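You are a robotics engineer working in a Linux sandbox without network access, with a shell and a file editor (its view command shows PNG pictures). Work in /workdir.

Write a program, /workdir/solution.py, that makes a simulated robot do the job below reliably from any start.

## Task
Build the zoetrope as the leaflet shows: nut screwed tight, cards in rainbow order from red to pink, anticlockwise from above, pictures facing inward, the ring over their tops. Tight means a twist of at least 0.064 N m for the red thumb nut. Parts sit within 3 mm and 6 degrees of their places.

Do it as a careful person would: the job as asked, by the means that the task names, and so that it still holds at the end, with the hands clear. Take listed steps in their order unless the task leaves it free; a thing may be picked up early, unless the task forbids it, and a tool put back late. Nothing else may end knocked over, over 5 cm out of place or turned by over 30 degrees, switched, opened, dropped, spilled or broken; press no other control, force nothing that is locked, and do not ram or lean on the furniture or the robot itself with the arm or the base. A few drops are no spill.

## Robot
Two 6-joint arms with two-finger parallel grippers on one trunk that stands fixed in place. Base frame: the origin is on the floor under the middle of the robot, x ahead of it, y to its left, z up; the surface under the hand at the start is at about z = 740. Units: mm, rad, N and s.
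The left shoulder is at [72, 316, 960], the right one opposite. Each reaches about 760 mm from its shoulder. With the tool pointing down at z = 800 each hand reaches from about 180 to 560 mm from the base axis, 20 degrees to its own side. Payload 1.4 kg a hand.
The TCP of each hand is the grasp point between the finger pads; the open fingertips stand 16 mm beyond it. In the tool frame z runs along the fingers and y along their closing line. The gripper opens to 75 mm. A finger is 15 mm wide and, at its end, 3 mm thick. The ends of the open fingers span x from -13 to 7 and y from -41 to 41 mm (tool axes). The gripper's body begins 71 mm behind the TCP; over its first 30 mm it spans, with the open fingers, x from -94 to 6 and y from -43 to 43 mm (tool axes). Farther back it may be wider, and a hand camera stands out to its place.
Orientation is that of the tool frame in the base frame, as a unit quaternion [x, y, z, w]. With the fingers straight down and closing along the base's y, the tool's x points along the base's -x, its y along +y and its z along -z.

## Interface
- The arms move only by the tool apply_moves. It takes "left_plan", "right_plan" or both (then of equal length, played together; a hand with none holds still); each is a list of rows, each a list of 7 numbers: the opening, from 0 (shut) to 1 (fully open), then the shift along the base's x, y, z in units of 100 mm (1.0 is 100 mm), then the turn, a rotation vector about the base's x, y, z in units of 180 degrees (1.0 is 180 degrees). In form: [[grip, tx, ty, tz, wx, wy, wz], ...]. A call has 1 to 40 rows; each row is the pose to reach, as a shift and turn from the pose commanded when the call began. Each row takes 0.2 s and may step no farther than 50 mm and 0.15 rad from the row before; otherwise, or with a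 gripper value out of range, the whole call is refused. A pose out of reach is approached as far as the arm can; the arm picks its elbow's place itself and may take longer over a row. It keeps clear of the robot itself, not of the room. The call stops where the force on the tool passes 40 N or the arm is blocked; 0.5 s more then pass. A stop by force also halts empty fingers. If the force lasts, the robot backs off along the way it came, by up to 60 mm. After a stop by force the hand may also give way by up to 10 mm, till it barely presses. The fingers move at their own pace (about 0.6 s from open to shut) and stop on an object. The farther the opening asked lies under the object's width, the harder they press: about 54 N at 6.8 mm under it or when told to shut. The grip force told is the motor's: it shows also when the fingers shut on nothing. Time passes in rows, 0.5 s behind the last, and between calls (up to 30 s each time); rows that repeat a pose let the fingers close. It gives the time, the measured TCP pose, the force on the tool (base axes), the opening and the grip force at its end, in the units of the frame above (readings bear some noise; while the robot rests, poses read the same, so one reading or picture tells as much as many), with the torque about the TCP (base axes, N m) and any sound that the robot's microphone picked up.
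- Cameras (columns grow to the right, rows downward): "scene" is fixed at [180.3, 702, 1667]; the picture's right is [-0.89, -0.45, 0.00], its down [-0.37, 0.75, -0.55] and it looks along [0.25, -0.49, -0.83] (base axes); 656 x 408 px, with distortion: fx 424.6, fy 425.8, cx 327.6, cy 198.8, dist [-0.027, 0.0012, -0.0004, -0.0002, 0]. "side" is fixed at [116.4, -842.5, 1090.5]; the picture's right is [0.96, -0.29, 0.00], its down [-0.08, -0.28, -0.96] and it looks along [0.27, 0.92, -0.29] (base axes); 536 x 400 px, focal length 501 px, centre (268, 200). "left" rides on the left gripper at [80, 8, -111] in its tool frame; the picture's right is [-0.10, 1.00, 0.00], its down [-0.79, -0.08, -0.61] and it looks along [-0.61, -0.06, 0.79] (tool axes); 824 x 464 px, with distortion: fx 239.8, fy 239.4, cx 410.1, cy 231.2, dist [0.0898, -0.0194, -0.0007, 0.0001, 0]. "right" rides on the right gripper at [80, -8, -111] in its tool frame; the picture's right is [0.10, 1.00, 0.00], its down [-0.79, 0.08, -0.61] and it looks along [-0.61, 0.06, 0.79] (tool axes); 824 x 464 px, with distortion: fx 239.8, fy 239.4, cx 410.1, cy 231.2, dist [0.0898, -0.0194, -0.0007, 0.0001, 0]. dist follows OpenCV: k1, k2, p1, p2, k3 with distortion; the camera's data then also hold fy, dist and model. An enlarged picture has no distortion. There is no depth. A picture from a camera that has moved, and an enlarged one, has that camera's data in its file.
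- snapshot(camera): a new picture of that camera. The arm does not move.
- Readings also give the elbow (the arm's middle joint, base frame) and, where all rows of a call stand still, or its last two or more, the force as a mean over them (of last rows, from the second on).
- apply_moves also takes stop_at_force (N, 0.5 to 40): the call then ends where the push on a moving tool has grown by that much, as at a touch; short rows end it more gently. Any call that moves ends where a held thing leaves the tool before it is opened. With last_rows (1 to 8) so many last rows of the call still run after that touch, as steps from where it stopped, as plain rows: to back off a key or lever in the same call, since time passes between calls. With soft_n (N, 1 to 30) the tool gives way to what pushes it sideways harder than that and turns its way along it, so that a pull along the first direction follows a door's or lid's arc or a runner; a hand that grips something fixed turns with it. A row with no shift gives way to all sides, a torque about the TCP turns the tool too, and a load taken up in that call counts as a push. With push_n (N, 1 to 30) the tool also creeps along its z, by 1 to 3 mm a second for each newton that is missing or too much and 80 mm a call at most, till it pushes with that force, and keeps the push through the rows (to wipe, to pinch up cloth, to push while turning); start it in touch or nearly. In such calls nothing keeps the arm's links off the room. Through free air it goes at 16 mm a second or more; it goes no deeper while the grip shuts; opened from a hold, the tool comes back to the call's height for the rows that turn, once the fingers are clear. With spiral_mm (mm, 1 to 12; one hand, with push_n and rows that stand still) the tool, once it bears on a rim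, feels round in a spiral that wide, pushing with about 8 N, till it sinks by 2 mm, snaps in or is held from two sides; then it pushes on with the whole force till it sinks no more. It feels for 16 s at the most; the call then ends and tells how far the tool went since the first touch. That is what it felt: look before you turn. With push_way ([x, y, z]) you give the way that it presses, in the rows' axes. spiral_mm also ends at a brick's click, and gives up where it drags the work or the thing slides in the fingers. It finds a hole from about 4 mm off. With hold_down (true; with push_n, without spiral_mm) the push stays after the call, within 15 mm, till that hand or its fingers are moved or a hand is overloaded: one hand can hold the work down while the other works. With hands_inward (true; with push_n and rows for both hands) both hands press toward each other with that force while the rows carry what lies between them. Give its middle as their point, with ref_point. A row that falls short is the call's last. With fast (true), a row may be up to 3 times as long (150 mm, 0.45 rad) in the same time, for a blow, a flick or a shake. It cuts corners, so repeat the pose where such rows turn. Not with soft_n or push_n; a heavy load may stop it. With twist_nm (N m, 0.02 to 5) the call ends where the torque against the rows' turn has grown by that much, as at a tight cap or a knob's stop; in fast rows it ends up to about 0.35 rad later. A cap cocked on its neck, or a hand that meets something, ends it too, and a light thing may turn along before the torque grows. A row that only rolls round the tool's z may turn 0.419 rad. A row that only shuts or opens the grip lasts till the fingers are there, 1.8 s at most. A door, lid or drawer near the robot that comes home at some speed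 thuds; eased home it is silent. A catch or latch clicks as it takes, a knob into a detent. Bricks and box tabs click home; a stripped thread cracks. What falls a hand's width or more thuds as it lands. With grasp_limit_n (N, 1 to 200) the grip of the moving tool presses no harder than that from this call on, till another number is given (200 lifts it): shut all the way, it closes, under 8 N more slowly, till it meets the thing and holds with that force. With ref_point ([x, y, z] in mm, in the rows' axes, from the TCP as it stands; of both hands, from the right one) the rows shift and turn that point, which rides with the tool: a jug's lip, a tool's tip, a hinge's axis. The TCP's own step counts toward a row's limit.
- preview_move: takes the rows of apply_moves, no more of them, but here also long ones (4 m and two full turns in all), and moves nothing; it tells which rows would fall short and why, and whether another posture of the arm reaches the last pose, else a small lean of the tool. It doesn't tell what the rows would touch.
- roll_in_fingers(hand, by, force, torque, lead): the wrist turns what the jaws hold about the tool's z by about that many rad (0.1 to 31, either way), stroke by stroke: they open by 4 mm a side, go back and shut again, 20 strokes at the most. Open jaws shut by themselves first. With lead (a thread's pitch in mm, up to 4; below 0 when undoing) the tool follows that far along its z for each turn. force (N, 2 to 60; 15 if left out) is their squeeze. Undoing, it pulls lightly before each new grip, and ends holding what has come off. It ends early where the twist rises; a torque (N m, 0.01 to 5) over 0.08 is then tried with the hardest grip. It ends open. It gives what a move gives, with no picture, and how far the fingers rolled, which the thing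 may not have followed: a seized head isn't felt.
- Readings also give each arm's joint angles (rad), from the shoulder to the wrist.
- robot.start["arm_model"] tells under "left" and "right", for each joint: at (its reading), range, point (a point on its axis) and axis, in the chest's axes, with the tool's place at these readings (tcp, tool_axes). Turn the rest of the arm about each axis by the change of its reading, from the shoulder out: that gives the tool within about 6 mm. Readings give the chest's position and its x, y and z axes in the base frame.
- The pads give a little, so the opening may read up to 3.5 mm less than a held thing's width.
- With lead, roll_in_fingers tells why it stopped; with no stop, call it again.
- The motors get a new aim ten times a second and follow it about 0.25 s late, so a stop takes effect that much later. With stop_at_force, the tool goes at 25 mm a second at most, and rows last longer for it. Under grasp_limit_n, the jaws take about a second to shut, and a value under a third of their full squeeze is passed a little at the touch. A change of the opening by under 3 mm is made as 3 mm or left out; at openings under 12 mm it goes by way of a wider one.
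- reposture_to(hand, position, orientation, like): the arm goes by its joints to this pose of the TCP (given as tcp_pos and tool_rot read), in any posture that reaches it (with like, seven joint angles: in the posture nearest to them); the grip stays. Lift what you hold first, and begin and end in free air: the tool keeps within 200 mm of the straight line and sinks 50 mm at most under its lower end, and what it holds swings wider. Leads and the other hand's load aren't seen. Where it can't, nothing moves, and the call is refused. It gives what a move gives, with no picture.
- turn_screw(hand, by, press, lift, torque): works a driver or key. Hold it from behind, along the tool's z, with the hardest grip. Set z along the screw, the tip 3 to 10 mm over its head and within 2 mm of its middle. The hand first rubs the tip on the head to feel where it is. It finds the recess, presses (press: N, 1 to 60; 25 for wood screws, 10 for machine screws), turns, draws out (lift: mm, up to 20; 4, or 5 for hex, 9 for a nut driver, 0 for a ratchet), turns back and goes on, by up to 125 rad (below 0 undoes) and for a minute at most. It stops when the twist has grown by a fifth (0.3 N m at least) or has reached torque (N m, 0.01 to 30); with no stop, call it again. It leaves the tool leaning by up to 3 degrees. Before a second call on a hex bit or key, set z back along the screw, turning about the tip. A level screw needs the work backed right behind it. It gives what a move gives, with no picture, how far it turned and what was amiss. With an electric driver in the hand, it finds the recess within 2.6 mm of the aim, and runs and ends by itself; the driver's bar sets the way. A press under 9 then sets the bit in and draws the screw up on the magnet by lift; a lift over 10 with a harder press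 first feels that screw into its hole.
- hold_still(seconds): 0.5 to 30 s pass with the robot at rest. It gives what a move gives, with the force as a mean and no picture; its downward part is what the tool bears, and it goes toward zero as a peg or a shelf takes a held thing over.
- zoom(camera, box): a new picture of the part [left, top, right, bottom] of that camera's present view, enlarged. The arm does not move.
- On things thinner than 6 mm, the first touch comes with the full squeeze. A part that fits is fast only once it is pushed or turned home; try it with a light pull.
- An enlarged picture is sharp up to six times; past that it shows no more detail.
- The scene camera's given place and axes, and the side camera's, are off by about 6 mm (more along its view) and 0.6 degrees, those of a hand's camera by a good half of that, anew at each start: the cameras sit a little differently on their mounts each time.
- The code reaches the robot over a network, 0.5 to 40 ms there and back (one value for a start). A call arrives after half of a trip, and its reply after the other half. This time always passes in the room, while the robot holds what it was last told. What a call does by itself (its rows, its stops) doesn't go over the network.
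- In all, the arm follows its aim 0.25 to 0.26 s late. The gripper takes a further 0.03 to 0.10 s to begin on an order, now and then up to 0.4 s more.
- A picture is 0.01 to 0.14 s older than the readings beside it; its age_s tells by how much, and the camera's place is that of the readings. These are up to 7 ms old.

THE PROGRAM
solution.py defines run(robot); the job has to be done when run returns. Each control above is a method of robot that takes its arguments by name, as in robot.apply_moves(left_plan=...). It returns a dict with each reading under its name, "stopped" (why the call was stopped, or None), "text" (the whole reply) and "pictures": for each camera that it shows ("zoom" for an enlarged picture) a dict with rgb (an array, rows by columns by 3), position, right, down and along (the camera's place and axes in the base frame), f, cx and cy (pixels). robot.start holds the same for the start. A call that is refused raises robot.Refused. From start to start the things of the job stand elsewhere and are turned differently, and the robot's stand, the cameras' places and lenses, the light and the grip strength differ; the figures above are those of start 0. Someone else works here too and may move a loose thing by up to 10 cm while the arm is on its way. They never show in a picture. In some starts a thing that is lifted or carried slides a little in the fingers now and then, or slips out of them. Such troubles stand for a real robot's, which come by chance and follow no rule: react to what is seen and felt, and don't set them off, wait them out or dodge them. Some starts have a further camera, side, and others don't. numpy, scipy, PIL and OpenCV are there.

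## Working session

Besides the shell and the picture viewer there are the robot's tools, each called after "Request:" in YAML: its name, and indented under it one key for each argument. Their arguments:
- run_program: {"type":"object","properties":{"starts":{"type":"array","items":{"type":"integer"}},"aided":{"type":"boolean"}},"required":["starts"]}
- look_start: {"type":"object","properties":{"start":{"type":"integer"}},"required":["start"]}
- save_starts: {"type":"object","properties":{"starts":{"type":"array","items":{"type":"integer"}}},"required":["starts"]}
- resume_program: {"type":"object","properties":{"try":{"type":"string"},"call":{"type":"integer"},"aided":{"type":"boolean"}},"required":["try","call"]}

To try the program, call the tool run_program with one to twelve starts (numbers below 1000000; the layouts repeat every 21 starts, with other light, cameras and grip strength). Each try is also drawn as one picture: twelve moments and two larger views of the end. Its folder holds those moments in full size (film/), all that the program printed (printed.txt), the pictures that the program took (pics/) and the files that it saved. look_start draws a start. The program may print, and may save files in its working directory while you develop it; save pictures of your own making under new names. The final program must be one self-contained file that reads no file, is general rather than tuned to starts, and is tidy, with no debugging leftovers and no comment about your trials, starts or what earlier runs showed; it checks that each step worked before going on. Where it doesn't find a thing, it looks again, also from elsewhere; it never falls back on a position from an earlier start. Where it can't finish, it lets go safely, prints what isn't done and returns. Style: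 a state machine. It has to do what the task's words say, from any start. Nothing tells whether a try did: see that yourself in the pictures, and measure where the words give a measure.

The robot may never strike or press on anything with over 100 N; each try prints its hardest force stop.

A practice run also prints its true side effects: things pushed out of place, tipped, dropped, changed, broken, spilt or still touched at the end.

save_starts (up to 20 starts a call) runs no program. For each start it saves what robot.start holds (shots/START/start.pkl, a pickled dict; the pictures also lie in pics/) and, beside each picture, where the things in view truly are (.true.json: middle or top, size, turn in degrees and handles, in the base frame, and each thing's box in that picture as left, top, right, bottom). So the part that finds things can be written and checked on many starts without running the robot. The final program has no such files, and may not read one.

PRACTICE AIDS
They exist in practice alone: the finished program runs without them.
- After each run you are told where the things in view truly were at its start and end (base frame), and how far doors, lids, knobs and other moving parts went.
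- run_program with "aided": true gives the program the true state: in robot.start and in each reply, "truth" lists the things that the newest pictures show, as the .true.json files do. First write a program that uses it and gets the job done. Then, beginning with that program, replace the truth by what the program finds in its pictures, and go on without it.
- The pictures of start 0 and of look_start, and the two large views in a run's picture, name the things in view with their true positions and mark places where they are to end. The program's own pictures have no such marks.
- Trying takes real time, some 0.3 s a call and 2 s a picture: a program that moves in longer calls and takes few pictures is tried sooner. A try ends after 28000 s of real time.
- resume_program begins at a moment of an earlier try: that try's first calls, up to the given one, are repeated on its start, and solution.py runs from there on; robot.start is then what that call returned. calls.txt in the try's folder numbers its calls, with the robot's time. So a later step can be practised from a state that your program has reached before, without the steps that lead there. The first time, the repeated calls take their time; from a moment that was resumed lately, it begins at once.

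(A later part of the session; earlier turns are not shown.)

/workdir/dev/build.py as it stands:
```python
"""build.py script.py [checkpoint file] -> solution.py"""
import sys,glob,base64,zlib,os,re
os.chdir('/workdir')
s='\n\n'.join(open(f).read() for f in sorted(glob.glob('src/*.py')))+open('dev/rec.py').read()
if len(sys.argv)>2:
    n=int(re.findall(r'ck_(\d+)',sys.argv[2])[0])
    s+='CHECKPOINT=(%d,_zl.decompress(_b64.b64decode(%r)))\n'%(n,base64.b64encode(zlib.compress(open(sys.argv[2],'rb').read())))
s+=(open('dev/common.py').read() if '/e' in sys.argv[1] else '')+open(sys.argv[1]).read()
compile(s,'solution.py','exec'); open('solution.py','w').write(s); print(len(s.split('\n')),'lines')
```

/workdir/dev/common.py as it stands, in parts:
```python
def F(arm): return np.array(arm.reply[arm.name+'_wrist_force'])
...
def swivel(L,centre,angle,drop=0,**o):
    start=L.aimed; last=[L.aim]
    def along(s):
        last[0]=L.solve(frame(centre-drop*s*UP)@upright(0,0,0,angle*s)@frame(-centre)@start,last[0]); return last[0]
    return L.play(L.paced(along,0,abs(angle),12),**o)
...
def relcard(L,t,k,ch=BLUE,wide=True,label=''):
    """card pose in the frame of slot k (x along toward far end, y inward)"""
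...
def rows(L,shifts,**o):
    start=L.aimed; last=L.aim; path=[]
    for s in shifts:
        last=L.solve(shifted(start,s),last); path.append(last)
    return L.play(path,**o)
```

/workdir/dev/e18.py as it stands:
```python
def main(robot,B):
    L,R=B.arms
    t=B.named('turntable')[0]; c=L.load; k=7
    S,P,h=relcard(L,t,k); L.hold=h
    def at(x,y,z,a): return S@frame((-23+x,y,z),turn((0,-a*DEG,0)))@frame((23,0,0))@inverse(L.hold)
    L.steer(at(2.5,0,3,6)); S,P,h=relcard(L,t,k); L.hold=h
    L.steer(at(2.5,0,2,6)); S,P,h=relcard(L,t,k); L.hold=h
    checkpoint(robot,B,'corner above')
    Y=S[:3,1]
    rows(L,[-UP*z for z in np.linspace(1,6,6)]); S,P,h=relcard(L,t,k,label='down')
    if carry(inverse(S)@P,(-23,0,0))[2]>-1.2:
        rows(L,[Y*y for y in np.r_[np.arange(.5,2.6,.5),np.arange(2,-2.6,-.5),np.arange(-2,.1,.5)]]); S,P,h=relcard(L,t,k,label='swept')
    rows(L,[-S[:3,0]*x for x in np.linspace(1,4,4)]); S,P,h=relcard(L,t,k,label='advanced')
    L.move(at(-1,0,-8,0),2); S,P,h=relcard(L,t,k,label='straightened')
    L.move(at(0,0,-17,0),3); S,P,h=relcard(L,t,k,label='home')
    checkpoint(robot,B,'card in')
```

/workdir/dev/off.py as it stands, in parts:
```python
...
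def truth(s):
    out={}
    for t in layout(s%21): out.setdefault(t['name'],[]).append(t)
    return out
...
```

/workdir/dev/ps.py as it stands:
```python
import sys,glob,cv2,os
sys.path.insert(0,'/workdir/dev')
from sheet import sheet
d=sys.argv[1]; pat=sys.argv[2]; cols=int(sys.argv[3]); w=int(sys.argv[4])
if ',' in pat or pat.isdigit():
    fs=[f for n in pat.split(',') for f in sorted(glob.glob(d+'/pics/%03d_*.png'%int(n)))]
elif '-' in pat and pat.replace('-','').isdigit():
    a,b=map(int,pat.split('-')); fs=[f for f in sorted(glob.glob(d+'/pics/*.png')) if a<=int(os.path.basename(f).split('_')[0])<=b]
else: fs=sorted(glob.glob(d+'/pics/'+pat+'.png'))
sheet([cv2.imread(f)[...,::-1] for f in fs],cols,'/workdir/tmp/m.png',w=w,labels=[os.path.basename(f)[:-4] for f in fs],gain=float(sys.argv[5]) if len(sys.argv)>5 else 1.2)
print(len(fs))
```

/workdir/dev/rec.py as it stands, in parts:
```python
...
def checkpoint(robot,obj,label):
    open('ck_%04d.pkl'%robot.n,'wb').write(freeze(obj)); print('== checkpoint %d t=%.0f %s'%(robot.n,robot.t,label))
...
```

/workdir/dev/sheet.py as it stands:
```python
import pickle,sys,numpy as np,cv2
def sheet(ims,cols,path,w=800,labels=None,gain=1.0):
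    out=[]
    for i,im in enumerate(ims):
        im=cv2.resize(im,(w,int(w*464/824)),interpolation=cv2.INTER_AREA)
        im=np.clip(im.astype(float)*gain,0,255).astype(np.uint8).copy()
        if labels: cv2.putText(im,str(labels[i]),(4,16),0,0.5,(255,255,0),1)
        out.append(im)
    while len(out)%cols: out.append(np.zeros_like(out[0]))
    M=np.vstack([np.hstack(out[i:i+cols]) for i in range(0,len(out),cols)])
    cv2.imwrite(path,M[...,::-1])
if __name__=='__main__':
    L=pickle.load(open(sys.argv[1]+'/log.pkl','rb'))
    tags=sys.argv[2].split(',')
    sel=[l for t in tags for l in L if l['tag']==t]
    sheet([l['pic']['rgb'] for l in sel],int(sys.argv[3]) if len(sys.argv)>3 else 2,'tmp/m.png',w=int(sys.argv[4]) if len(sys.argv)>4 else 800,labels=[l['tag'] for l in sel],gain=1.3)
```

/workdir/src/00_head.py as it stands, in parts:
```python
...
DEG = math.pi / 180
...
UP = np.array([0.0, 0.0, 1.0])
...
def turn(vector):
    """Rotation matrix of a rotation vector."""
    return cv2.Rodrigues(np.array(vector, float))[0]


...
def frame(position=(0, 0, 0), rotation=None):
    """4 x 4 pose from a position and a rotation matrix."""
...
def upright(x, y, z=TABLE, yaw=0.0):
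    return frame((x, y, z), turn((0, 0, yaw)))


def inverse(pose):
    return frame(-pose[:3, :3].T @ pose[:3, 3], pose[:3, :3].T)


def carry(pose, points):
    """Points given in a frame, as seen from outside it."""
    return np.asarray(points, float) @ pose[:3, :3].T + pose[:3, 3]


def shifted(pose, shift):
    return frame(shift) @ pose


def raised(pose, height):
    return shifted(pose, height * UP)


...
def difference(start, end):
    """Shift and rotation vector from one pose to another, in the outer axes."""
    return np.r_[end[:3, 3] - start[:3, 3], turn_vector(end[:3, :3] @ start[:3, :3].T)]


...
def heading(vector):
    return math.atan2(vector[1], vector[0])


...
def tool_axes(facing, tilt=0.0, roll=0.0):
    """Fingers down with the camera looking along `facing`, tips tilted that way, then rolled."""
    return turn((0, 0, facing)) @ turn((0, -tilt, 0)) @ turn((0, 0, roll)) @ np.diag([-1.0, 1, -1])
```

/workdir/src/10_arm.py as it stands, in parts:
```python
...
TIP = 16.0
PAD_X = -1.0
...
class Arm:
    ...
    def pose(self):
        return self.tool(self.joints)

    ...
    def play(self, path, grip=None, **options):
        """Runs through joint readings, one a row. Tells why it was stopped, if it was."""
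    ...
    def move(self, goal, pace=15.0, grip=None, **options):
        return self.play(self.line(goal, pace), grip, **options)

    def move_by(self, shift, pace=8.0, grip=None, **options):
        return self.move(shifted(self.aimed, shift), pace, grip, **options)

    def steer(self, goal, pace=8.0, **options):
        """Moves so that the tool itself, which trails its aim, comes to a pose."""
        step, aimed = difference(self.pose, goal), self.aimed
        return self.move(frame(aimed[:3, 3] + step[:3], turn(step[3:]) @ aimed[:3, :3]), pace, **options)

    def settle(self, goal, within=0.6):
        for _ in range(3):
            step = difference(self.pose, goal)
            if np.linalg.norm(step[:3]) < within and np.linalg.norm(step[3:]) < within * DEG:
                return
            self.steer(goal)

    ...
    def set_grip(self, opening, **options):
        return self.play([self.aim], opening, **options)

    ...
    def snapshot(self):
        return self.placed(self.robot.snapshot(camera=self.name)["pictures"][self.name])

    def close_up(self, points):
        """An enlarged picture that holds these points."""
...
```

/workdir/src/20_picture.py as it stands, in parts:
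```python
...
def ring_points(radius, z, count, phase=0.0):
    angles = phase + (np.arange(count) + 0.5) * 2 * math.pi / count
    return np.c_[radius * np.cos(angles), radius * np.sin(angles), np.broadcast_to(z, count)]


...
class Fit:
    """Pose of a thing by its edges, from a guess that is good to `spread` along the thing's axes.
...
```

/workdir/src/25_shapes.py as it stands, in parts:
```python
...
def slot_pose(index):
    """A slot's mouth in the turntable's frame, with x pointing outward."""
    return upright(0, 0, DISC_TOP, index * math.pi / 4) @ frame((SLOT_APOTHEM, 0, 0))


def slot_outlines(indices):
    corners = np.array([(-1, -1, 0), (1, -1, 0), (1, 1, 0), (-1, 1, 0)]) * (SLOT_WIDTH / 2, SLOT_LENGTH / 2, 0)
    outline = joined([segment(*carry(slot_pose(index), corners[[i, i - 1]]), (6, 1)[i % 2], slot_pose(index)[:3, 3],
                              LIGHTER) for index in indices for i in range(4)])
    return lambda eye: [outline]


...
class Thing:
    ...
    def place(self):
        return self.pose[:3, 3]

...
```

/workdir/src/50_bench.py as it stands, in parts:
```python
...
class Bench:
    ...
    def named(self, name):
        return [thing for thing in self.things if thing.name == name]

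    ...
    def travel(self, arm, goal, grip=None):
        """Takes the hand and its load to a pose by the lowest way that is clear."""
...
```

Request:
resume_program:
  try: "022_start0"
  call: 308

```text
start 0: the program crashed; ended at 377 s after 2 calls; force stops 0; side effects: zo blue is still touched; picture: runs/023_start0/film.png
truly, at the start (base frame, mm): spindle stand middle [438.0, 203.0, 797.0], turned 95.0 degrees; brass collar middle [349.0, 91.0, 746.0], turned 175.0 degrees; brass collar middle [573.0, 270.0, 746.0], turned 45.0 degrees; slotted turntable middle [531.0, -40.0, 760.0], turned -79.0 degrees; red picture card middle [380.0, 351.0, 788.0], turned 106.0 degrees; orange picture card middle [533.0, 417.0, 788.0], turned 98.0 degrees; yellow picture card middle [344.0, 478.0, 788.0], turned 106.0 degrees; green picture card middle [516.0, 547.0, 788.0], turned 98.0 degrees; teal picture card middle [542.0, 351.0, 788.0], turned 98.0 degrees; blue picture card middle [326.0, 541.0, 788.0], turned 106.0 degrees; purple picture card middle [524.0, 482.0, 788.0], turned 98.0 degrees; pink picture card middle [362.0, 414.0, 788.0], turned 106.0 degrees; black rim ring middle [381.0, -277.0, 748.0], turned 42.0 degrees; red thumb nut middle [542.0, 161.0, 747.0], turned 49.0 degrees; card rack middle [355.0, 446.0, 749.0], turned -74.0 degrees; card rack middle [530.0, 450.0, 749.0], turned -82.0 degrees
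truly, at the end (base frame, mm): spindle stand middle [403.0, 121.0, 797.0], turned 86.0 degrees; brass collar middle [403.0, 121.0, 838.0], turned 23.0 degrees; slotted turntable middle [404.0, 121.0, 812.0], turned -67.0 degrees; red picture card middle [380.0, 351.0, 788.0], turned 106.0 degrees; orange picture card middle [533.0, 417.0, 788.0], turned 98.0 degrees; yellow picture card middle [344.0, 478.0, 788.0], turned 106.0 degrees; green picture card middle [516.0, 547.0, 788.0], turned 98.0 degrees; teal picture card middle [542.0, 351.0, 788.0], turned 98.0 degrees; blue picture card middle [430.0, 61.0, 863.0], turned 23.0 degrees; purple picture card middle [524.0, 482.0, 788.0], turned 98.0 degrees; pink picture card middle [362.0, 414.0, 788.0], turned 106.0 degrees; black rim ring middle [381.0, -277.0, 748.0], turned 42.0 degrees; red thumb nut middle [403.0, 121.0, 852.0], turned 59.0 degrees; rinsing cup middle [525.0, -660.0, 765.0], turned -90.0 degrees; leaflet middle [742.0, 237.0, 873.0], turned -88.0 degrees; easel head bar middle [455.0, -745.0, 747.0], turned 0.0 degrees
Traceback (most recent call last):
  File "solution.py", line 1152, in run
    main(robot,B)
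    ~~~~^^^^^^^^^
  File "solution.py", line 1214, in main
    S,P,h=relcard(L,t,k); L.hold=h
          ~~~~~~~^^^^^^^
  File "solution.py", line 1204, in relcard
    print('  %s rel'%label,L.robot.n,'near corner',carry(r,(-23,0,0))+(23,0,0),'far',carry(r,(23,0,0))-(23,0,0),'rot',turn_vector(r[:3,:3])/DEG,'shares %.2f %.2f'%(s1,g.share),'slip',g.step[:3],g.step[3:]/DEG,'| tt',t.place,'yaw %.1f'%(heading(t.pose[:3,0])/DEG),'lag',(S[:3,:3].T@difference(L.aimed,L.pose)[:3]),'F',F(L))
                                                                                                                                                                                                                                                                                                                             ~^^^
  File "solution.py", line 1113, in F
    def F(arm): return np.array(arm.reply[arm.name+'_wrist_force'])
                                ^^^^^^^^^
AttributeError: 'Arm' object has no attribute 'reply'
```

```bash
cd /workdir && sed -i "s/^def F(arm): .*/def F(arm): return np.array(getattr(arm,'reply',{}).get(arm.name+'_wrist_force',[0,0,0]))/" dev/common.py && python3 dev/build.py dev/e18.py runs/022_start0/ck_0308.pkl
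```

```text
1227 lines
```

Request:
resume_program:
  try: "022_start0"
  call: 308

```text
start 0: the program ran to its end; ended at 386 s after 20 calls; force stops 0; side effects: zo blue is still touched; picture: runs/024_start0/film.png
truly, at the start (base frame, mm): spindle stand middle [438.0, 203.0, 797.0], turned 95.0 degrees; brass collar middle [349.0, 91.0, 746.0], turned 175.0 degrees; brass collar middle [573.0, 270.0, 746.0], turned 45.0 degrees; slotted turntable middle [531.0, -40.0, 760.0], turned -79.0 degrees; red picture card middle [380.0, 351.0, 788.0], turned 106.0 degrees; orange picture card middle [533.0, 417.0, 788.0], turned 98.0 degrees; yellow picture card middle [344.0, 478.0, 788.0], turned 106.0 degrees; green picture card middle [516.0, 547.0, 788.0], turned 98.0 degrees; teal picture card middle [542.0, 351.0, 788.0], turned 98.0 degrees; blue picture card middle [326.0, 541.0, 788.0], turned 106.0 degrees; purple picture card middle [524.0, 482.0, 788.0], turned 98.0 degrees; pink picture card middle [362.0, 414.0, 788.0], turned 106.0 degrees; black rim ring middle [381.0, -277.0, 748.0], turned 42.0 degrees; red thumb nut middle [542.0, 161.0, 747.0], turned 49.0 degrees; card rack middle [355.0, 446.0, 749.0], turned -74.0 degrees; card rack middle [530.0, 450.0, 749.0], turned -82.0 degrees
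truly, at the end (base frame, mm): spindle stand middle [403.0, 121.0, 797.0], turned 86.0 degrees; brass collar middle [403.0, 121.0, 838.0], turned 22.0 degrees; slotted turntable middle [403.0, 121.0, 812.0], turned -69.0 degrees; red picture card middle [380.0, 351.0, 788.0], turned 106.0 degrees; orange picture card middle [533.0, 417.0, 788.0], turned 98.0 degrees; yellow picture card middle [344.0, 478.0, 788.0], turned 106.0 degrees; green picture card middle [516.0, 547.0, 788.0], turned 98.0 degrees; teal picture card middle [542.0, 351.0, 788.0], turned 98.0 degrees; blue picture card middle [428.0, 58.0, 837.0], turned 21.0 degrees; purple picture card middle [524.0, 482.0, 788.0], turned 98.0 degrees; pink picture card middle [362.0, 414.0, 788.0], turned 106.0 degrees; black rim ring middle [381.0, -277.0, 748.0], turned 42.0 degrees; red thumb nut middle [403.0, 121.0, 852.0], turned 59.0 degrees; leaflet middle [742.0, 237.0, 873.0], turned -88.0 degrees; rinsing cup middle [525.0, -660.0, 765.0], turned -90.0 degrees; easel head bar middle [455.0, -745.0, 747.0], turned 0.0 degrees
   rel 310 near corner [2.18 1.1  7.95] far [2.18 1.21 8.26] rot [-0.4  -0.38  0.14] shares 0.98 0.97 slip [ 0.9   0.18 -0.07] [-0.05 -0.03  0.1 ] | tt [397.79 116.64 792.99] yaw -23.2 lag [-0.45  1.38 -1.2 ] F [0 0 0]
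   rel 313 near corner [2.24 0.19 2.28] far [2.01 0.16 6.94] rot [ 0.24 -5.81 -0.02] shares 0.98 0.97 slip [ 0.03  0.1  -0.11] [ 0.04 -0.03  0.17] | tt [398.08 116.73 792.92] yaw -23.2 lag [-0.16  1.26 -1.45] F [ 5.  -3.6  0.5]
   rel 316 near corner [ 2.23 -0.19  1.28] far [ 1.99 -0.21  5.94] rot [-0.   -5.81 -0.02] shares 0.98 0.95 slip [ 0.02  0.   -0.07] [-0.01  0.01  0.06] | tt [398.13 116.89 792.83] yaw -23.1 lag [ 0.05  1.33 -2.41] F [-1.3  0.1  0.3]
== checkpoint 316 t=379 corner above
  down rel 319 near corner [ 2.11 -0.18 -4.34] far [ 1.88 -0.16  0.35] rot [-0.02 -5.85  0.02] shares 0.98 1.00 slip [ 0.18 -0.02 -0.03] [-0.02 -0.06  0.04] | tt [398.03 116.77 792.86] yaw -23.2 lag [-0.38  1.31 -1.71] F [ 4.5 -2.2  1.1]
  advanced rel 322 near corner [ 1.86 -0.16 -4.69] far [1.58 0.49 0.28] rot [-0.2 -6.2  0.8] shares 0.98 0.97 slip [ 1.12 -0.11  0.05] [-0.1  -0.33  0.22] | tt [397.4  115.78 792.98] yaw -23.9 lag [ 0.92  1.34 -2.05] F [ 5.6 -2.6  1.2]
  straightened rel 325 near corner [ 2.79 -0.54 -8.2 ] far [ 2.77 -0.15 -7.19] rot [ 0.15 -1.25  0.49] shares 0.98 0.97 slip [ 2.02 -0.23  0.24] [-0.06 -0.28  0.04] | tt [398.19 116.85 792.67] yaw -24.2 lag [ 1.47  0.5  -0.14] F [ 1.8 -1.   0.7]
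  home rel 328 near corner [  0.84  -0.19 -15.89] far [  0.84  -0.06 -15.93] rot [-1.14  0.05  0.16] shares 0.98 0.82 slip [-0.09 -0.04  0.02] [-0.03 -0.   -0.05] | tt [398.54 117.64 792.38] yaw -24.3 lag [ 1.16  0.79 -0.47] F [0.6 0.  1.7]
== checkpoint 328 t=386 card in
```

```bash
cd /workdir; python3 dev/ps.py runs/024_start0 '*zoom*' 4 450
```

```text
15
```

View /workdir/tmp/m.png

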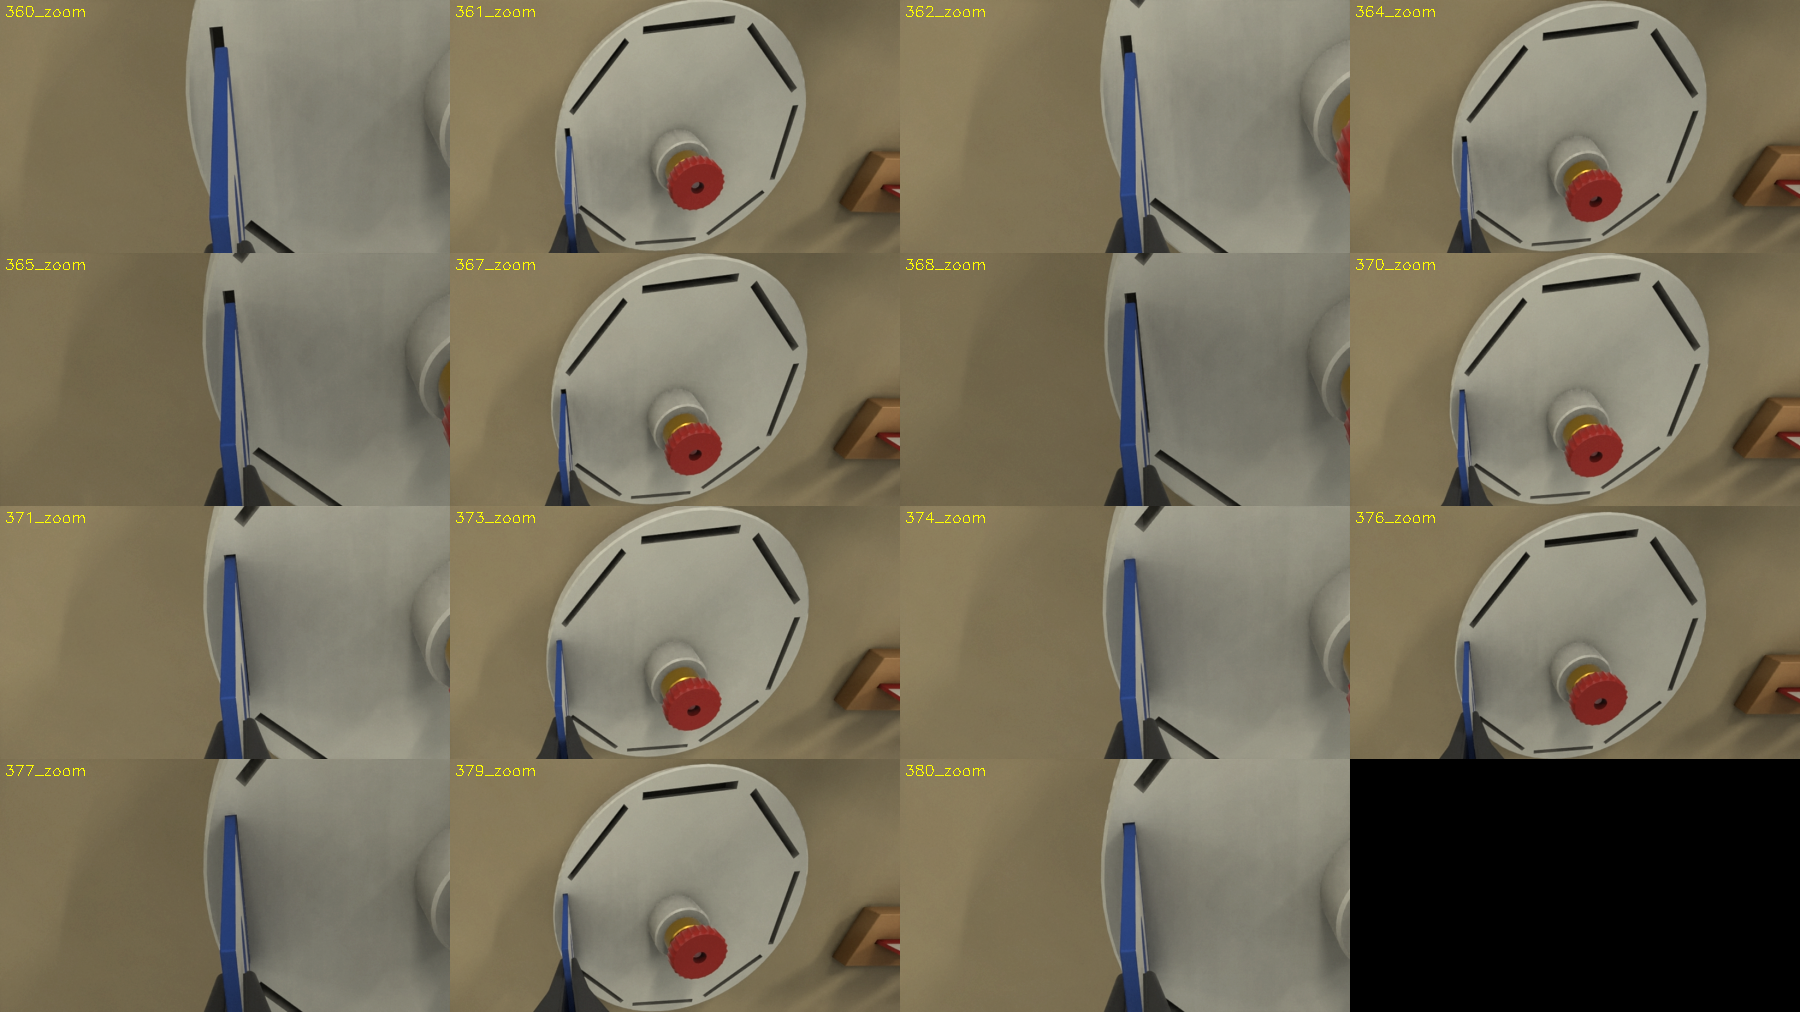

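```bash
cd /workdir && cat > dev/e19.py <<'E'
def main(robot,B):
    L,R=B.arms
    t=B.named('turntable')[0]; c=L.load; k=7
    S,P,h=relcard(L,t,k); L.hold=h
    def at(x,y,z,a): return S@frame((-23+x,y,z),turn((0,-a*DEG,0)))@frame((23,0,0))@inverse(L.hold)
    Y=S[:3,1]
    for off in (1.3,-1.3,0.7,-0.7):
        print('offset',off)
        L.steer(at(2.5,off,2,6)); S,P,h=relcard(L,t,k); L.hold=h
        rows(L,[-UP*z for z in np.linspace(1,7,5)]); S,P,h=relcard(L,t,k,label='down')
        if carry(inverse(S)@P,(-23,0,0))[2]>-1.2:
            rows(L,[Y*y for y in np.r_[np.arange(.5,2.6,.5),np.arange(2,-2.6,-.5),np.arange(-2,.1,.5)]]); S,P,h=relcard(L,t,k,label='swept')
        if off!=-0.7: L.move_by(9*UP)
    rows(L,[-S[:3,0]*x for x in np.linspace(1,4,4)]); S,P,h=relcard(L,t,k,label='advanced')
    L.move(at(-1,0,-8,0),2); S,P,h=relcard(L,t,k,label='straightened')
    L.move(at(0,0,-20,0),3); S,P,h=relcard(L,t,k,label='home')
    L.move_by(5*UP)
    swivel(L,t.place,45*DEG); t.pose=t.pose@upright(0,0,0,45*DEG); S,P,h=relcard(L,t,k,label='swivelled')
    L.set_grip(14); L.move_by(35*UP); L.load=None
    for i in range(2):
        p=L.close_up(carry(t.pose,ring_points(78,18,12)))
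        f=Fit(p,t.pose,slot_outlines([j for j in range(8) if j!=k]),(3,3,2,.01,.01,.05),4); t.pose=f.pose; print(t.place,heading(t.pose[:3,0])/DEG,f.share)
        robot.hold_still(seconds=3)
    checkpoint(robot,B,'card in')
E
python3 dev/build.py dev/e19.py runs/024_start0/ck_0316.pkl
```

```text
1235 lines
```

Request:
resume_program:
  try: "024_start0"
  call: 316

```text
start 0: the program ran to its end; ended at 411 s after 48 calls; force stops 0; side effects: none; picture: runs/025_start0/film.png
truly, at the start (base frame, mm): spindle stand middle [438.0, 203.0, 797.0], turned 95.0 degrees; brass collar middle [349.0, 91.0, 746.0], turned 175.0 degrees; brass collar middle [573.0, 270.0, 746.0], turned 45.0 degrees; slotted turntable middle [531.0, -40.0, 760.0], turned -79.0 degrees; red picture card middle [380.0, 351.0, 788.0], turned 106.0 degrees; orange picture card middle [533.0, 417.0, 788.0], turned 98.0 degrees; yellow picture card middle [344.0, 478.0, 788.0], turned 106.0 degrees; green picture card middle [516.0, 547.0, 788.0], turned 98.0 degrees; teal picture card middle [542.0, 351.0, 788.0], turned 98.0 degrees; blue picture card middle [326.0, 541.0, 788.0], turned 106.0 degrees; purple picture card middle [524.0, 482.0, 788.0], turned 98.0 degrees; pink picture card middle [362.0, 414.0, 788.0], turned 106.0 degrees; black rim ring middle [381.0, -277.0, 748.0], turned 42.0 degrees; red thumb nut middle [542.0, 161.0, 747.0], turned 49.0 degrees; card rack middle [355.0, 446.0, 749.0], turned -74.0 degrees; card rack middle [530.0, 450.0, 749.0], turned -82.0 degrees
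truly, at the end (base frame, mm): spindle stand middle [403.0, 121.0, 797.0], turned 86.0 degrees; brass collar middle [403.0, 121.0, 838.0], turned 65.0 degrees; slotted turntable middle [403.0, 121.0, 812.0], turned -26.0 degrees; red picture card middle [380.0, 351.0, 788.0], turned 106.0 degrees; orange picture card middle [533.0, 417.0, 788.0], turned 98.0 degrees; yellow picture card middle [344.0, 478.0, 788.0], turned 106.0 degrees; green picture card middle [516.0, 547.0, 788.0], turned 98.0 degrees; teal picture card middle [542.0, 351.0, 788.0], turned 98.0 degrees; blue picture card middle [464.0, 92.0, 838.0], turned 64.0 degrees; purple picture card middle [524.0, 482.0, 788.0], turned 98.0 degrees; pink picture card middle [362.0, 414.0, 788.0], turned 106.0 degrees; black rim ring middle [381.0, -277.0, 748.0], turned 42.0 degrees; red thumb nut middle [403.0, 121.0, 852.0], turned 59.0 degrees; leaflet middle [742.0, 237.0, 873.0], turned -88.0 degrees; rinsing cup middle [525.0, -660.0, 765.0], turned -90.0 degrees; easel head bar middle [455.0, -745.0, 747.0], turned 0.0 degrees
.43] far [3.13 0.09 7.32] rot [ 0.04 -6.09  0.38] shares 0.99 0.97 slip [ 0.02  0.03 -0.07] [0.02 0.02 0.04] | tt [397.77 116.71 792.53] yaw -23.2 lag [ 0.41 -0.44 -1.26] F [-6.   5.  -0.9]
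  down rel 331 near corner [ 2.98  0.41 -3.48] far [2.74 0.69 1.2 ] rot [-0.53 -5.84  0.32] shares 0.98 0.95 slip [-0.04 -0.11  0.04] [-0.07  0.03 -0.06] | tt [397.92 117.06 792.24] yaw -23.1 lag [ 0.61  0.24 -1.04] F [-0.5 -0.9  2.6]
offset 0.7
   rel 335 near corner [3.08 0.28 2.34] far [2.82 0.33 7.28] rot [ 0.22 -6.17  0.07] shares 0.98 0.97 slip [-0.   -0.02 -0.05] [-0.02  0.04  0.03] | tt [397.64 116.73 792.68] yaw -23.2 lag [ 1.38  1.2  -0.91] F [ 2.2 -1.1 -0.9]
  down rel 338 near corner [ 2.44  0.15 -3.06] far [2.17 0.14 1.86] rot [ 0.25 -6.14  0.01] shares 0.97 0.95 slip [-0.06 -0.03  0.02] [-0.01  0.02 -0.03] | tt [398.01 116.69 792.46] yaw -23.2 lag [0.75 0.94 0.18] F [-3.3  3.1 -0.5]
offset -0.7
   rel 342 near corner [ 2.85 -0.74  2.98] far [ 2.58 -0.74  7.94] rot [ 0.21 -6.2   0.  ] shares 0.98 0.97 slip [ 0.06  0.06 -0.07] [0.04 0.01 0.05] | tt [397.89 116.72 792.75] yaw -23.2 lag [ 1.01  0.59 -1.  ] F [-0.2  0.6 -0.6]
  down rel 345 near corner [ 2.14  0.07 -3.72] far [1.88 0.07 1.19] rot [ 0.25 -6.13  0.01] shares 0.98 0.97 slip [-0.09 -0.06  0.03] [-0.04  0.01 -0.04] | tt [397.85 116.89 792.59] yaw -23.2 lag [ 0.55  1.23 -0.69] F [2.2 0.2 0.7]
  advanced rel 348 near corner [ 2.36 -0.29 -5.73] far [ 2.06  0.86 -0.56] rot [ 0.23 -6.45  1.45] shares 0.98 0.97 slip [ 1.38 -0.21  0.07] [-0.15 -0.36  0.2 ] | tt [397.7  116.05 792.69] yaw -24.6 lag [ 1.33  1.28 -2.62] F [ 3.7 -2.3  0. ]
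  straightened rel 351 near corner [ 2.93 -0.6  -8.8 ] far [ 2.92 -0.2  -8.05] rot [ 0.11 -0.94  0.5 ] shares 0.98 0.95 slip [ 2.31 -0.34  0.27] [-0.11 -0.28  0.03] | tt [398.31 117.48 792.29] yaw -25.0 lag [ 1.4   0.6  -0.72] F [-7.4  3.2 -1.3]
  home rel 354 near corner [  1.09  -0.38 -16.25] far [  1.09  -0.12 -16.38] rot [-1.63  0.16  0.33] shares 0.98 0.82 slip [-0.1  -0.07  0.04] [-0.04 -0.   -0.11] | tt [398.11 117.85 792.07] yaw -25.4 lag [0.37 0.55 1.81] F [ 3.9 -1.7  7.1]
  swivelled rel 358 near corner [  1.06  -0.38 -15.69] far [  1.06   0.19 -15.96] rot [-0.37  0.33  0.7 ] shares 0.98 0.82 slip [-0.2  -0.06 -0.01] [-0.03 -0.01 -0.1 ] | tt [398.79 117.66 792.96] yaw 18.6 lag [-0.72 -0.43 -0.76] F [ 4.  -2.2  0.2]
[398.12 117.92 793.44] 18.62114252678679 0.968421052631579
[398.31 117.89 793.49] 18.623190876661464 0.9791666666666666
== checkpoint 364 t=411 card in
```

```bash
cd /workdir && head -14 runs/025_start0/printed.txt | cut -c1-250
```

```text
   rel 318 near corner [ 2.03 -0.29  1.41] far [ 1.8  -0.31  6.08] rot [-0.01 -5.83 -0.03] shares 0.98 0.97 slip [ 0.02  0.02 -0.06] [0.01 0.   0.04] | tt [398.18 117.34 792.72] yaw -23.1 lag [ 0.05  1.32 -2.41] F [0 0 0]
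offset 1.3
   rel 321 near corner [2.09 0.12 1.29] far [1.83 0.12 6.17] rot [-0.35 -6.09 -0.02] shares 0.99 0.97 slip [ 0.01  0.   -0.05] [-0.    0.02  0.02] | tt [398.76 117.96 792.61] yaw -23.0 lag [ 0.13  1.22 -2.95] F [ 0.5 -0.7 -0.8]
  down rel 324 near corner [ 2.75 -0.6  -2.84] far [ 2.48 -0.51  2.16] rot [-0.58 -6.24  0.08] shares 0.98 0.97 slip [-0.   -0.01 -0.01] [-0.01  0.02  0.01] | tt [398.14 117.4  792.57] yaw -23.2 lag [ 0.09  0.39 -0.16] F [ 3.7 -2.5  1.7]
offset -1.3
   rel 328 near corner [ 3.39 -0.22  2.43] far [3.13 0.09 7.32] rot [ 0.04 -6.09  0.38] shares 0.99 0.97 slip [ 0.02  0.03 -0.07] [0.02 0.02 0.04] | tt [397.77 116.71 792.53] yaw -23.2 lag [ 0.41 -0.44 -1.26] F [-6.   5.  -0.9]
  down rel 331 near corner [ 2.98  0.41 -3.48] far [2.74 0.69 1.2 ] rot [-0.53 -5.84  0.32] shares 0.98 0.95 slip [-0.04 -0.11  0.04] [-0.07  0.03 -0.06] | tt [397.92 117.06 792.24] yaw -23.1 lag [ 0.61  0.24 -1.04] F [-0.5 -0.9  2.6]
offset 0.7
   rel 335 near corner [3.08 0.28 2.34] far [2.82 0.33 7.28] rot [ 0.22 -6.17  0.07] shares 0.98 0.97 slip [-0.   -0.02 -0.05] [-0.02  0.04  0.03] | tt [397.64 116.73 792.68] yaw -23.2 lag [ 1.38  1.2  -0.91] F [ 2.2 -1.1 -0.9]
  down rel 338 near corner [ 2.44  0.15 -3.06] far [2.17 0.14 1.86] rot [ 0.25 -6.14  0.01] shares 0.97 0.95 slip [-0.06 -0.03  0.02] [-0.01  0.02 -0.03] | tt [398.01 116.69 792.46] yaw -23.2 lag [0.75 0.94 0.18] F [-3.3  3.1 -0.5]
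offset -0.7
   rel 342 near corner [ 2.85 -0.74  2.98] far [ 2.58 -0.74  7.94] rot [ 0.21 -6.2   0.  ] shares 0.98 0.97 slip [ 0.06  0.06 -0.07] [0.04 0.01 0.05] | tt [397.89 116.72 792.75] yaw -23.2 lag [ 1.01  0.59 -1.  ] F [-0.2  0.6 -0.6]
  down rel 345 near corner [ 2.14  0.07 -3.72] far [1.88 0.07 1.19] rot [ 0.25 -6.13  0.01] shares 0.98 0.97 slip [-0.09 -0.06  0.03] [-0.04  0.01 -0.04] | tt [397.85 116.89 792.59] yaw -23.2 lag [ 0.55  1.23 -0.69] F [2.2 0.2 0.7]
  advanced rel 348 near corner [ 2.36 -0.29 -5.73] far [ 2.06  0.86 -0.56] rot [ 0.23 -6.45  1.45] shares 0.98 0.97 slip [ 1.38 -0.21  0.07] [-0.15 -0.36  0.2 ] | tt [397.7  116.05 792.69] yaw -24.6 lag [ 1.33  1.28 -2.62] F [ 3.7 -2.3  0. ]
```

```bash
cd /workdir && cat > dev/e20.py <<'E'
def lookrack(L,r):
    p=L.snapshot(); f=Fit(p,r.pose,rack_outlines,(15,15,2,.005,.005,.08),20); r.pose=f.pose
    print('  rack',L.robot.n,r.place,'yaw %.1f'%(heading(r.pose[:3,0])/DEG),'share %.2f'%f.share,'lag',difference(L.aimed,L.pose)[:3],'F',F(L))
def main(robot,B):
    L,R=B.arms
    t=B.named('turntable')[0]; c=B.named('card')[3]; c.pose=t.pose@slot_pose(7)@upright(0,0,-15,math.pi/2)
    r=max(B.named('rack'),key=lambda r:r.place[0])
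    print('rack',r.place,heading(r.pose[:3,0])/DEG)
    out=-r.pose[:3,1]; f=heading(out)
    Rm=tool_axes(f,25*DEG,90*DEG)
    def G(): return frame(carry(r.pose,(0,16,18))-Rm@(PAD_X,0,TIP),Rm)
    B.travel(L,shifted(G(),25*UP-10*out),0); lookrack(L,r)
    L.steer(raised(G(),4)); L.settle(raised(G(),4),1)
    for i in range(3):
        L.move_by(-4*UP); print('down',difference(G(),L.pose)[:3],'lag',difference(L.aimed,L.pose)[:3],F(L))
    for i in range(3):
        L.move_by(-20*out,6); r.pose=shifted(r.pose,-20*out); lookrack(L,r)
    for i in range(2):
        L.move_by(30*out,6); r.pose=shifted(r.pose,30*out); lookrack(L,r)
    L.move_by(30*UP-10*out); lookrack(L,r)
E
python3 dev/build.py dev/e20.py runs/025_start0/ck_0364.pkl
python3 - <<'E'
import sys; sys.path.insert(0,'/workdir/dev')
from off import *
for s in range(20):
    T=truth(s); cards=[t for k,v in T.items() if 'picture card' in k for t in v]
    c={t['name'].split()[0]:np.array(t['centre'][:2]) for t in cards}
    def rk(a,b):
        if a in c and b in c: m=(c[a]+c[b])/2; return '(%3.0f,%3.0f) yaw %3.0f'%(*m,heading(c[b]-c[a])/DEG)
        return '?'
    print(s,'near',rk('red','blue'),'far',rk('teal','green'),' '.join('%s(%3.0f,%4.0f)'%(k.split()[-1][:5],*t['centre'][:2]) for k,v in sorted(T.items()) if k in('spindle stand','slotted turntable','brass collar','red thumb nut','black rim ring') for t in v))
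E
```

```text
1231 lines
0 near (353,446) yaw 106 far (529,449) yaw  98 ring(381,-277) colla(349,  91) colla(573, 270) nut(542, 161) turnt(531, -40) stand(438, 203)
1 near (372,324) yaw  75 far (550,339) yaw 119 ring(420,-278) colla(624, -33) colla(414, 134) nut(335,  28) turnt(481, -64) stand(552, 119)
2 near (305,366) yaw  96 far (583,394) yaw  94 ring(397,-369) colla(462, 300) colla(326, 187) nut(384, 130) turnt(517,-122) stand(543, 139)
3 near (336,330) yaw  90 far (459,305) yaw  89 ring(516,-404) colla(683,  13) colla(658, 218) nut(560, 218) turnt(470,-177) stand(525,  26)
4 near (414,352) yaw  86 far (596,332) yaw  89 ring(445,-344) colla(412, -41) colla(380, 177) nut(515, -67) turnt(650,-125) stand(499,  79)
5 near (392,428) yaw  92 far (520,440) yaw  84 ring(433,-308) colla(350, -11) colla(667,  42) nut(366, -69) turnt(565, -75) stand(450, 196)
6 near (434,408) yaw 108 far (558,356) yaw  94 ring(475,-351) colla(383, 201) colla(676,-275) nut(415,  77) turnt(559,-115) stand(521,  53)
7 near (414,484) yaw  84 far (564,493) yaw 117 ring(473,-270) colla(460, 301) colla(632, -70) nut(520,  38) turnt(673, 116) stand(496, 147)
8 near (378,346) yaw  95 far (572,354) yaw 114 ring(468,-329) colla(656,  23) colla(359,-103) nut(452, 236) turnt(477, -68) stand(489, 120)
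9 near (405,327) yaw  89 far (565,334) yaw 114 ring(470,-358) colla(363,  47) colla(537, -49) nut(363,-156) turnt(546,-172) stand(465,  68)
10 near (379,344) yaw  85 far (569,372) yaw  88 ring(481,-353) colla(599, -22) colla(655,  -5) nut(474,   0) turnt(459,-118) stand(520, 128)
11 near (456,394) yaw  93 far (686,274) yaw 111 ring(510,-320) colla(530,  41) colla(585, 222) nut(743,-104) turnt(709,  27) stand(472, 174)
12 near (396,377) yaw 109 far (568,362) yaw  82 ring(389,-375) colla(629, -25) colla(388, 151) nut(491, 112) turnt(444,-164) stand(612, 108)
13 near (459,317) yaw  85 far (564,393) yaw  78 ring(572,-348) colla(366, 165) colla(466,  46) nut(395, 284) turnt(544,-148) stand(593,  76)
14 near (400,401) yaw  89 far (537,409) yaw 122 ring(405,-312) colla(592,  48) colla(639,  63) nut(415,  92) turnt(619,-161) stand(530, 170)
15 near (438,506) yaw  88 far (532,459) yaw  79 ring(402,-157) colla(640, 282) colla(418,  60) nut(412, 319) turnt(631,-108) stand(507, 196)
16 near (377,300) yaw  91 far (536,408) yaw  87 ring(400,-284) colla(382,  84) colla(542,  53) nut(508,  -6) turnt(582,-124) stand(506, 155)
17 near (440,482) yaw  97 far (650,462) yaw 115 ring(536,-299) colla(447,  -5) colla(649, 140) nut(385,  22) turnt(614, -61) stand(518, 119)
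18 near (447,422) yaw  72 far (559,436) yaw  88 ring(548,-216) colla(528, 110) colla(403, 158) nut(474, -38) turnt(668,  12) stand(677, 281)
19 near (322,304) yaw  83 far (476,338) yaw 113 ring(380,-342) colla(367,  19) colla(381,-100) nut(389,-210) turnt(540,-134) stand(511, 108)
```

Request:
resume_program:
  try: "025_start0"
  call: 364

```text
start 0: the program ran to its end; ended at 432 s after 19 calls; force stops 0; side effects: none; picture: runs/026_start0/film.png
truly, at the start (base frame, mm): spindle stand middle [438.0, 203.0, 797.0], turned 95.0 degrees; brass collar middle [349.0, 91.0, 746.0], turned 175.0 degrees; brass collar middle [573.0, 270.0, 746.0], turned 45.0 degrees; slotted turntable middle [531.0, -40.0, 760.0], turned -79.0 degrees; red picture card middle [380.0, 351.0, 788.0], turned 106.0 degrees; orange picture card middle [533.0, 417.0, 788.0], turned 98.0 degrees; yellow picture card middle [344.0, 478.0, 788.0], turned 106.0 degrees; green picture card middle [516.0, 547.0, 788.0], turned 98.0 degrees; teal picture card middle [542.0, 351.0, 788.0], turned 98.0 degrees; blue picture card middle [326.0, 541.0, 788.0], turned 106.0 degrees; purple picture card middle [524.0, 482.0, 788.0], turned 98.0 degrees; pink picture card middle [362.0, 414.0, 788.0], turned 106.0 degrees; black rim ring middle [381.0, -277.0, 748.0], turned 42.0 degrees; red thumb nut middle [542.0, 161.0, 747.0], turned 49.0 degrees; card rack middle [355.0, 446.0, 749.0], turned -74.0 degrees; card rack middle [530.0, 450.0, 749.0], turned -82.0 degrees
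truly, at the end (base frame, mm): spindle stand middle [403.0, 121.0, 797.0], turned 86.0 degrees; brass collar middle [403.0, 121.0, 838.0], turned 65.0 degrees; slotted turntable middle [403.0, 121.0, 812.0], turned -26.0 degrees; red picture card middle [380.0, 351.0, 788.0], turned 106.0 degrees; orange picture card middle [545.0, 418.0, 787.0], turned 98.0 degrees; yellow picture card middle [344.0, 478.0, 788.0], turned 106.0 degrees; green picture card middle [524.0, 548.0, 787.0], turned 98.0 degrees; teal picture card middle [553.0, 352.0, 787.0], turned 97.0 degrees; blue picture card middle [464.0, 92.0, 838.0], turned 64.0 degrees; purple picture card middle [536.0, 483.0, 787.0], turned 98.0 degrees; pink picture card middle [362.0, 414.0, 788.0], turned 106.0 degrees; black rim ring middle [381.0, -277.0, 748.0], turned 42.0 degrees; red thumb nut middle [403.0, 121.0, 852.0], turned 59.0 degrees; card rack middle [540.0, 450.0, 749.0], turned -82.0 degrees; card rack middle [354.0, 446.0, 749.0], turned -74.0 degrees; leaflet middle [742.0, 237.0, 873.0], turned -88.0 degrees
rack [526.74 442.   740.  ] 96.66409900702243
  rack 366 [530.49 442.06 737.62] yaw 96.7 share 0.63 lag [-0.18 -0.49  0.08] F [0.3 0.8 1.4]
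down [1.13 0.3  0.5 ] lag [0.95 1.   0.86] [-2.9 -0.8  2.7]
down [ 3.74  0.29 -0.24] lag [3.56 0.99 4.12] [-1.4  0.9  4.8]
down [ 7.45  0.37 -1.19] lag [7.27 1.07 7.17] [-6.2 -2.1 11.5]
  rack 373 [507.02 439.32 737.58] yaw 94.9 share 0.13 lag [14.   3.9  8. ] F [3.7 1.7 1.8]
  rack 375 [501.49 438.23 737.84] yaw 97.3 share 0.33 lag [ 3.04  1.13 -0.35] F [ 2.3  0.  -2.9]
  rack 377 [478.78 435.55 737.79] yaw 96.9 share 0.56 lag [ 0.09 -0.02 -1.7 ] F [ 1.5  0.7 -1.8]
  rack 379 [501.45 438.15 737.67] yaw 97.2 share 0.20 lag [ 0.9  -0.39 -0.78] F [-4.2 -1.5  2.1]
  rack 381 [541.13 442.84 736.71] yaw 97.2 share 0.50 lag [-0.54 -0.52 -1.94] F [-3.4 -1.7  1. ]
  rack 383 [540.73 442.79 736.13] yaw 97.4 share 0.56 lag [ 1.24  2.24 -1.08] F [ 1.8  0.  -1.1]
```

```bash
cd /workdir && python3 dev/ps.py runs/026_start0 '*left*' 3 600
```

```text
7
```

View /workdir/tmp/m.png

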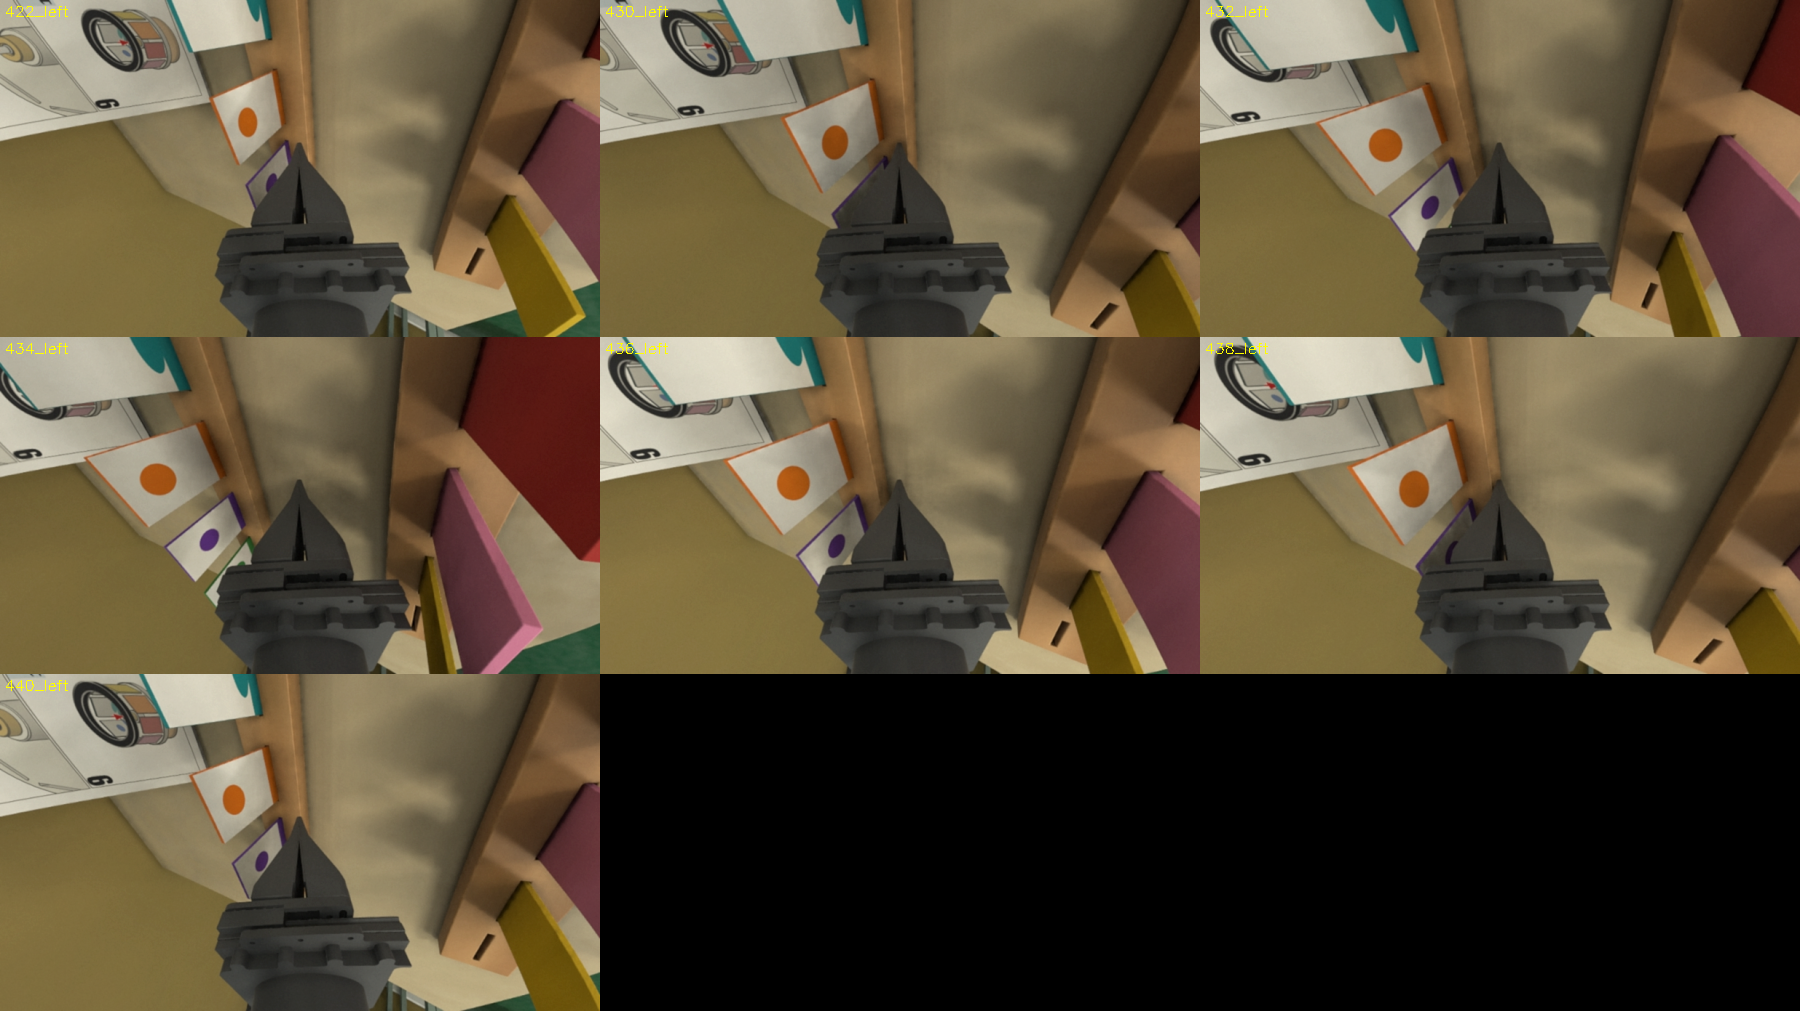

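```bash
cd /workdir && cat > dev/e21.py <<'E'
def st(L,G,l): print(l,L.robot.n,'tip-G',difference(G,L.pose)[:3],'lag',difference(L.aimed,L.pose)[:3],F(L),L.reply['text'][-200:].replace('\n',' / ') if 0 else '')
def main(robot,B):
    L,R=B.arms
    t=B.named('turntable')[0]; c=B.named('card')[3]; c.pose=t.pose@slot_pose(7)@upright(0,0,-15,math.pi/2)
    r=max(B.named('rack'),key=lambda r:r.place[0])
    out=-r.pose[:3,1]; f=heading(out)
    Rm=tool_axes(f,25*DEG,90*DEG)
    G=frame(carry(r.pose,(0,11,18))-Rm@(PAD_X,0,TIP),Rm)
    B.travel(L,shifted(G,25*UP-10*out),0)
    L.steer(raised(G,2)); L.settle(raised(G,2),1); L.snapshot()
    checkpoint(robot,B,'over rack')
    L.play([L.aim]*8,push_n=12,push_way=[0,0,-1]); st(L,G,'pressed'); L.snapshot()
    L.move_by(-30*out,3,push_n=12,push_way=[0,0,-1]); st(L,G,'pulled'); L.snapshot()
    L.move_by(-20*out,3,push_n=12,push_way=[0,0,-1]); st(L,G,'pulled'); L.snapshot()
    L.move_by(30*UP); st(L,G,'up');L.snapshot()
E
python3 dev/build.py dev/e21.py runs/025_start0/ck_0364.pkl
```

```text
1226 lines
```

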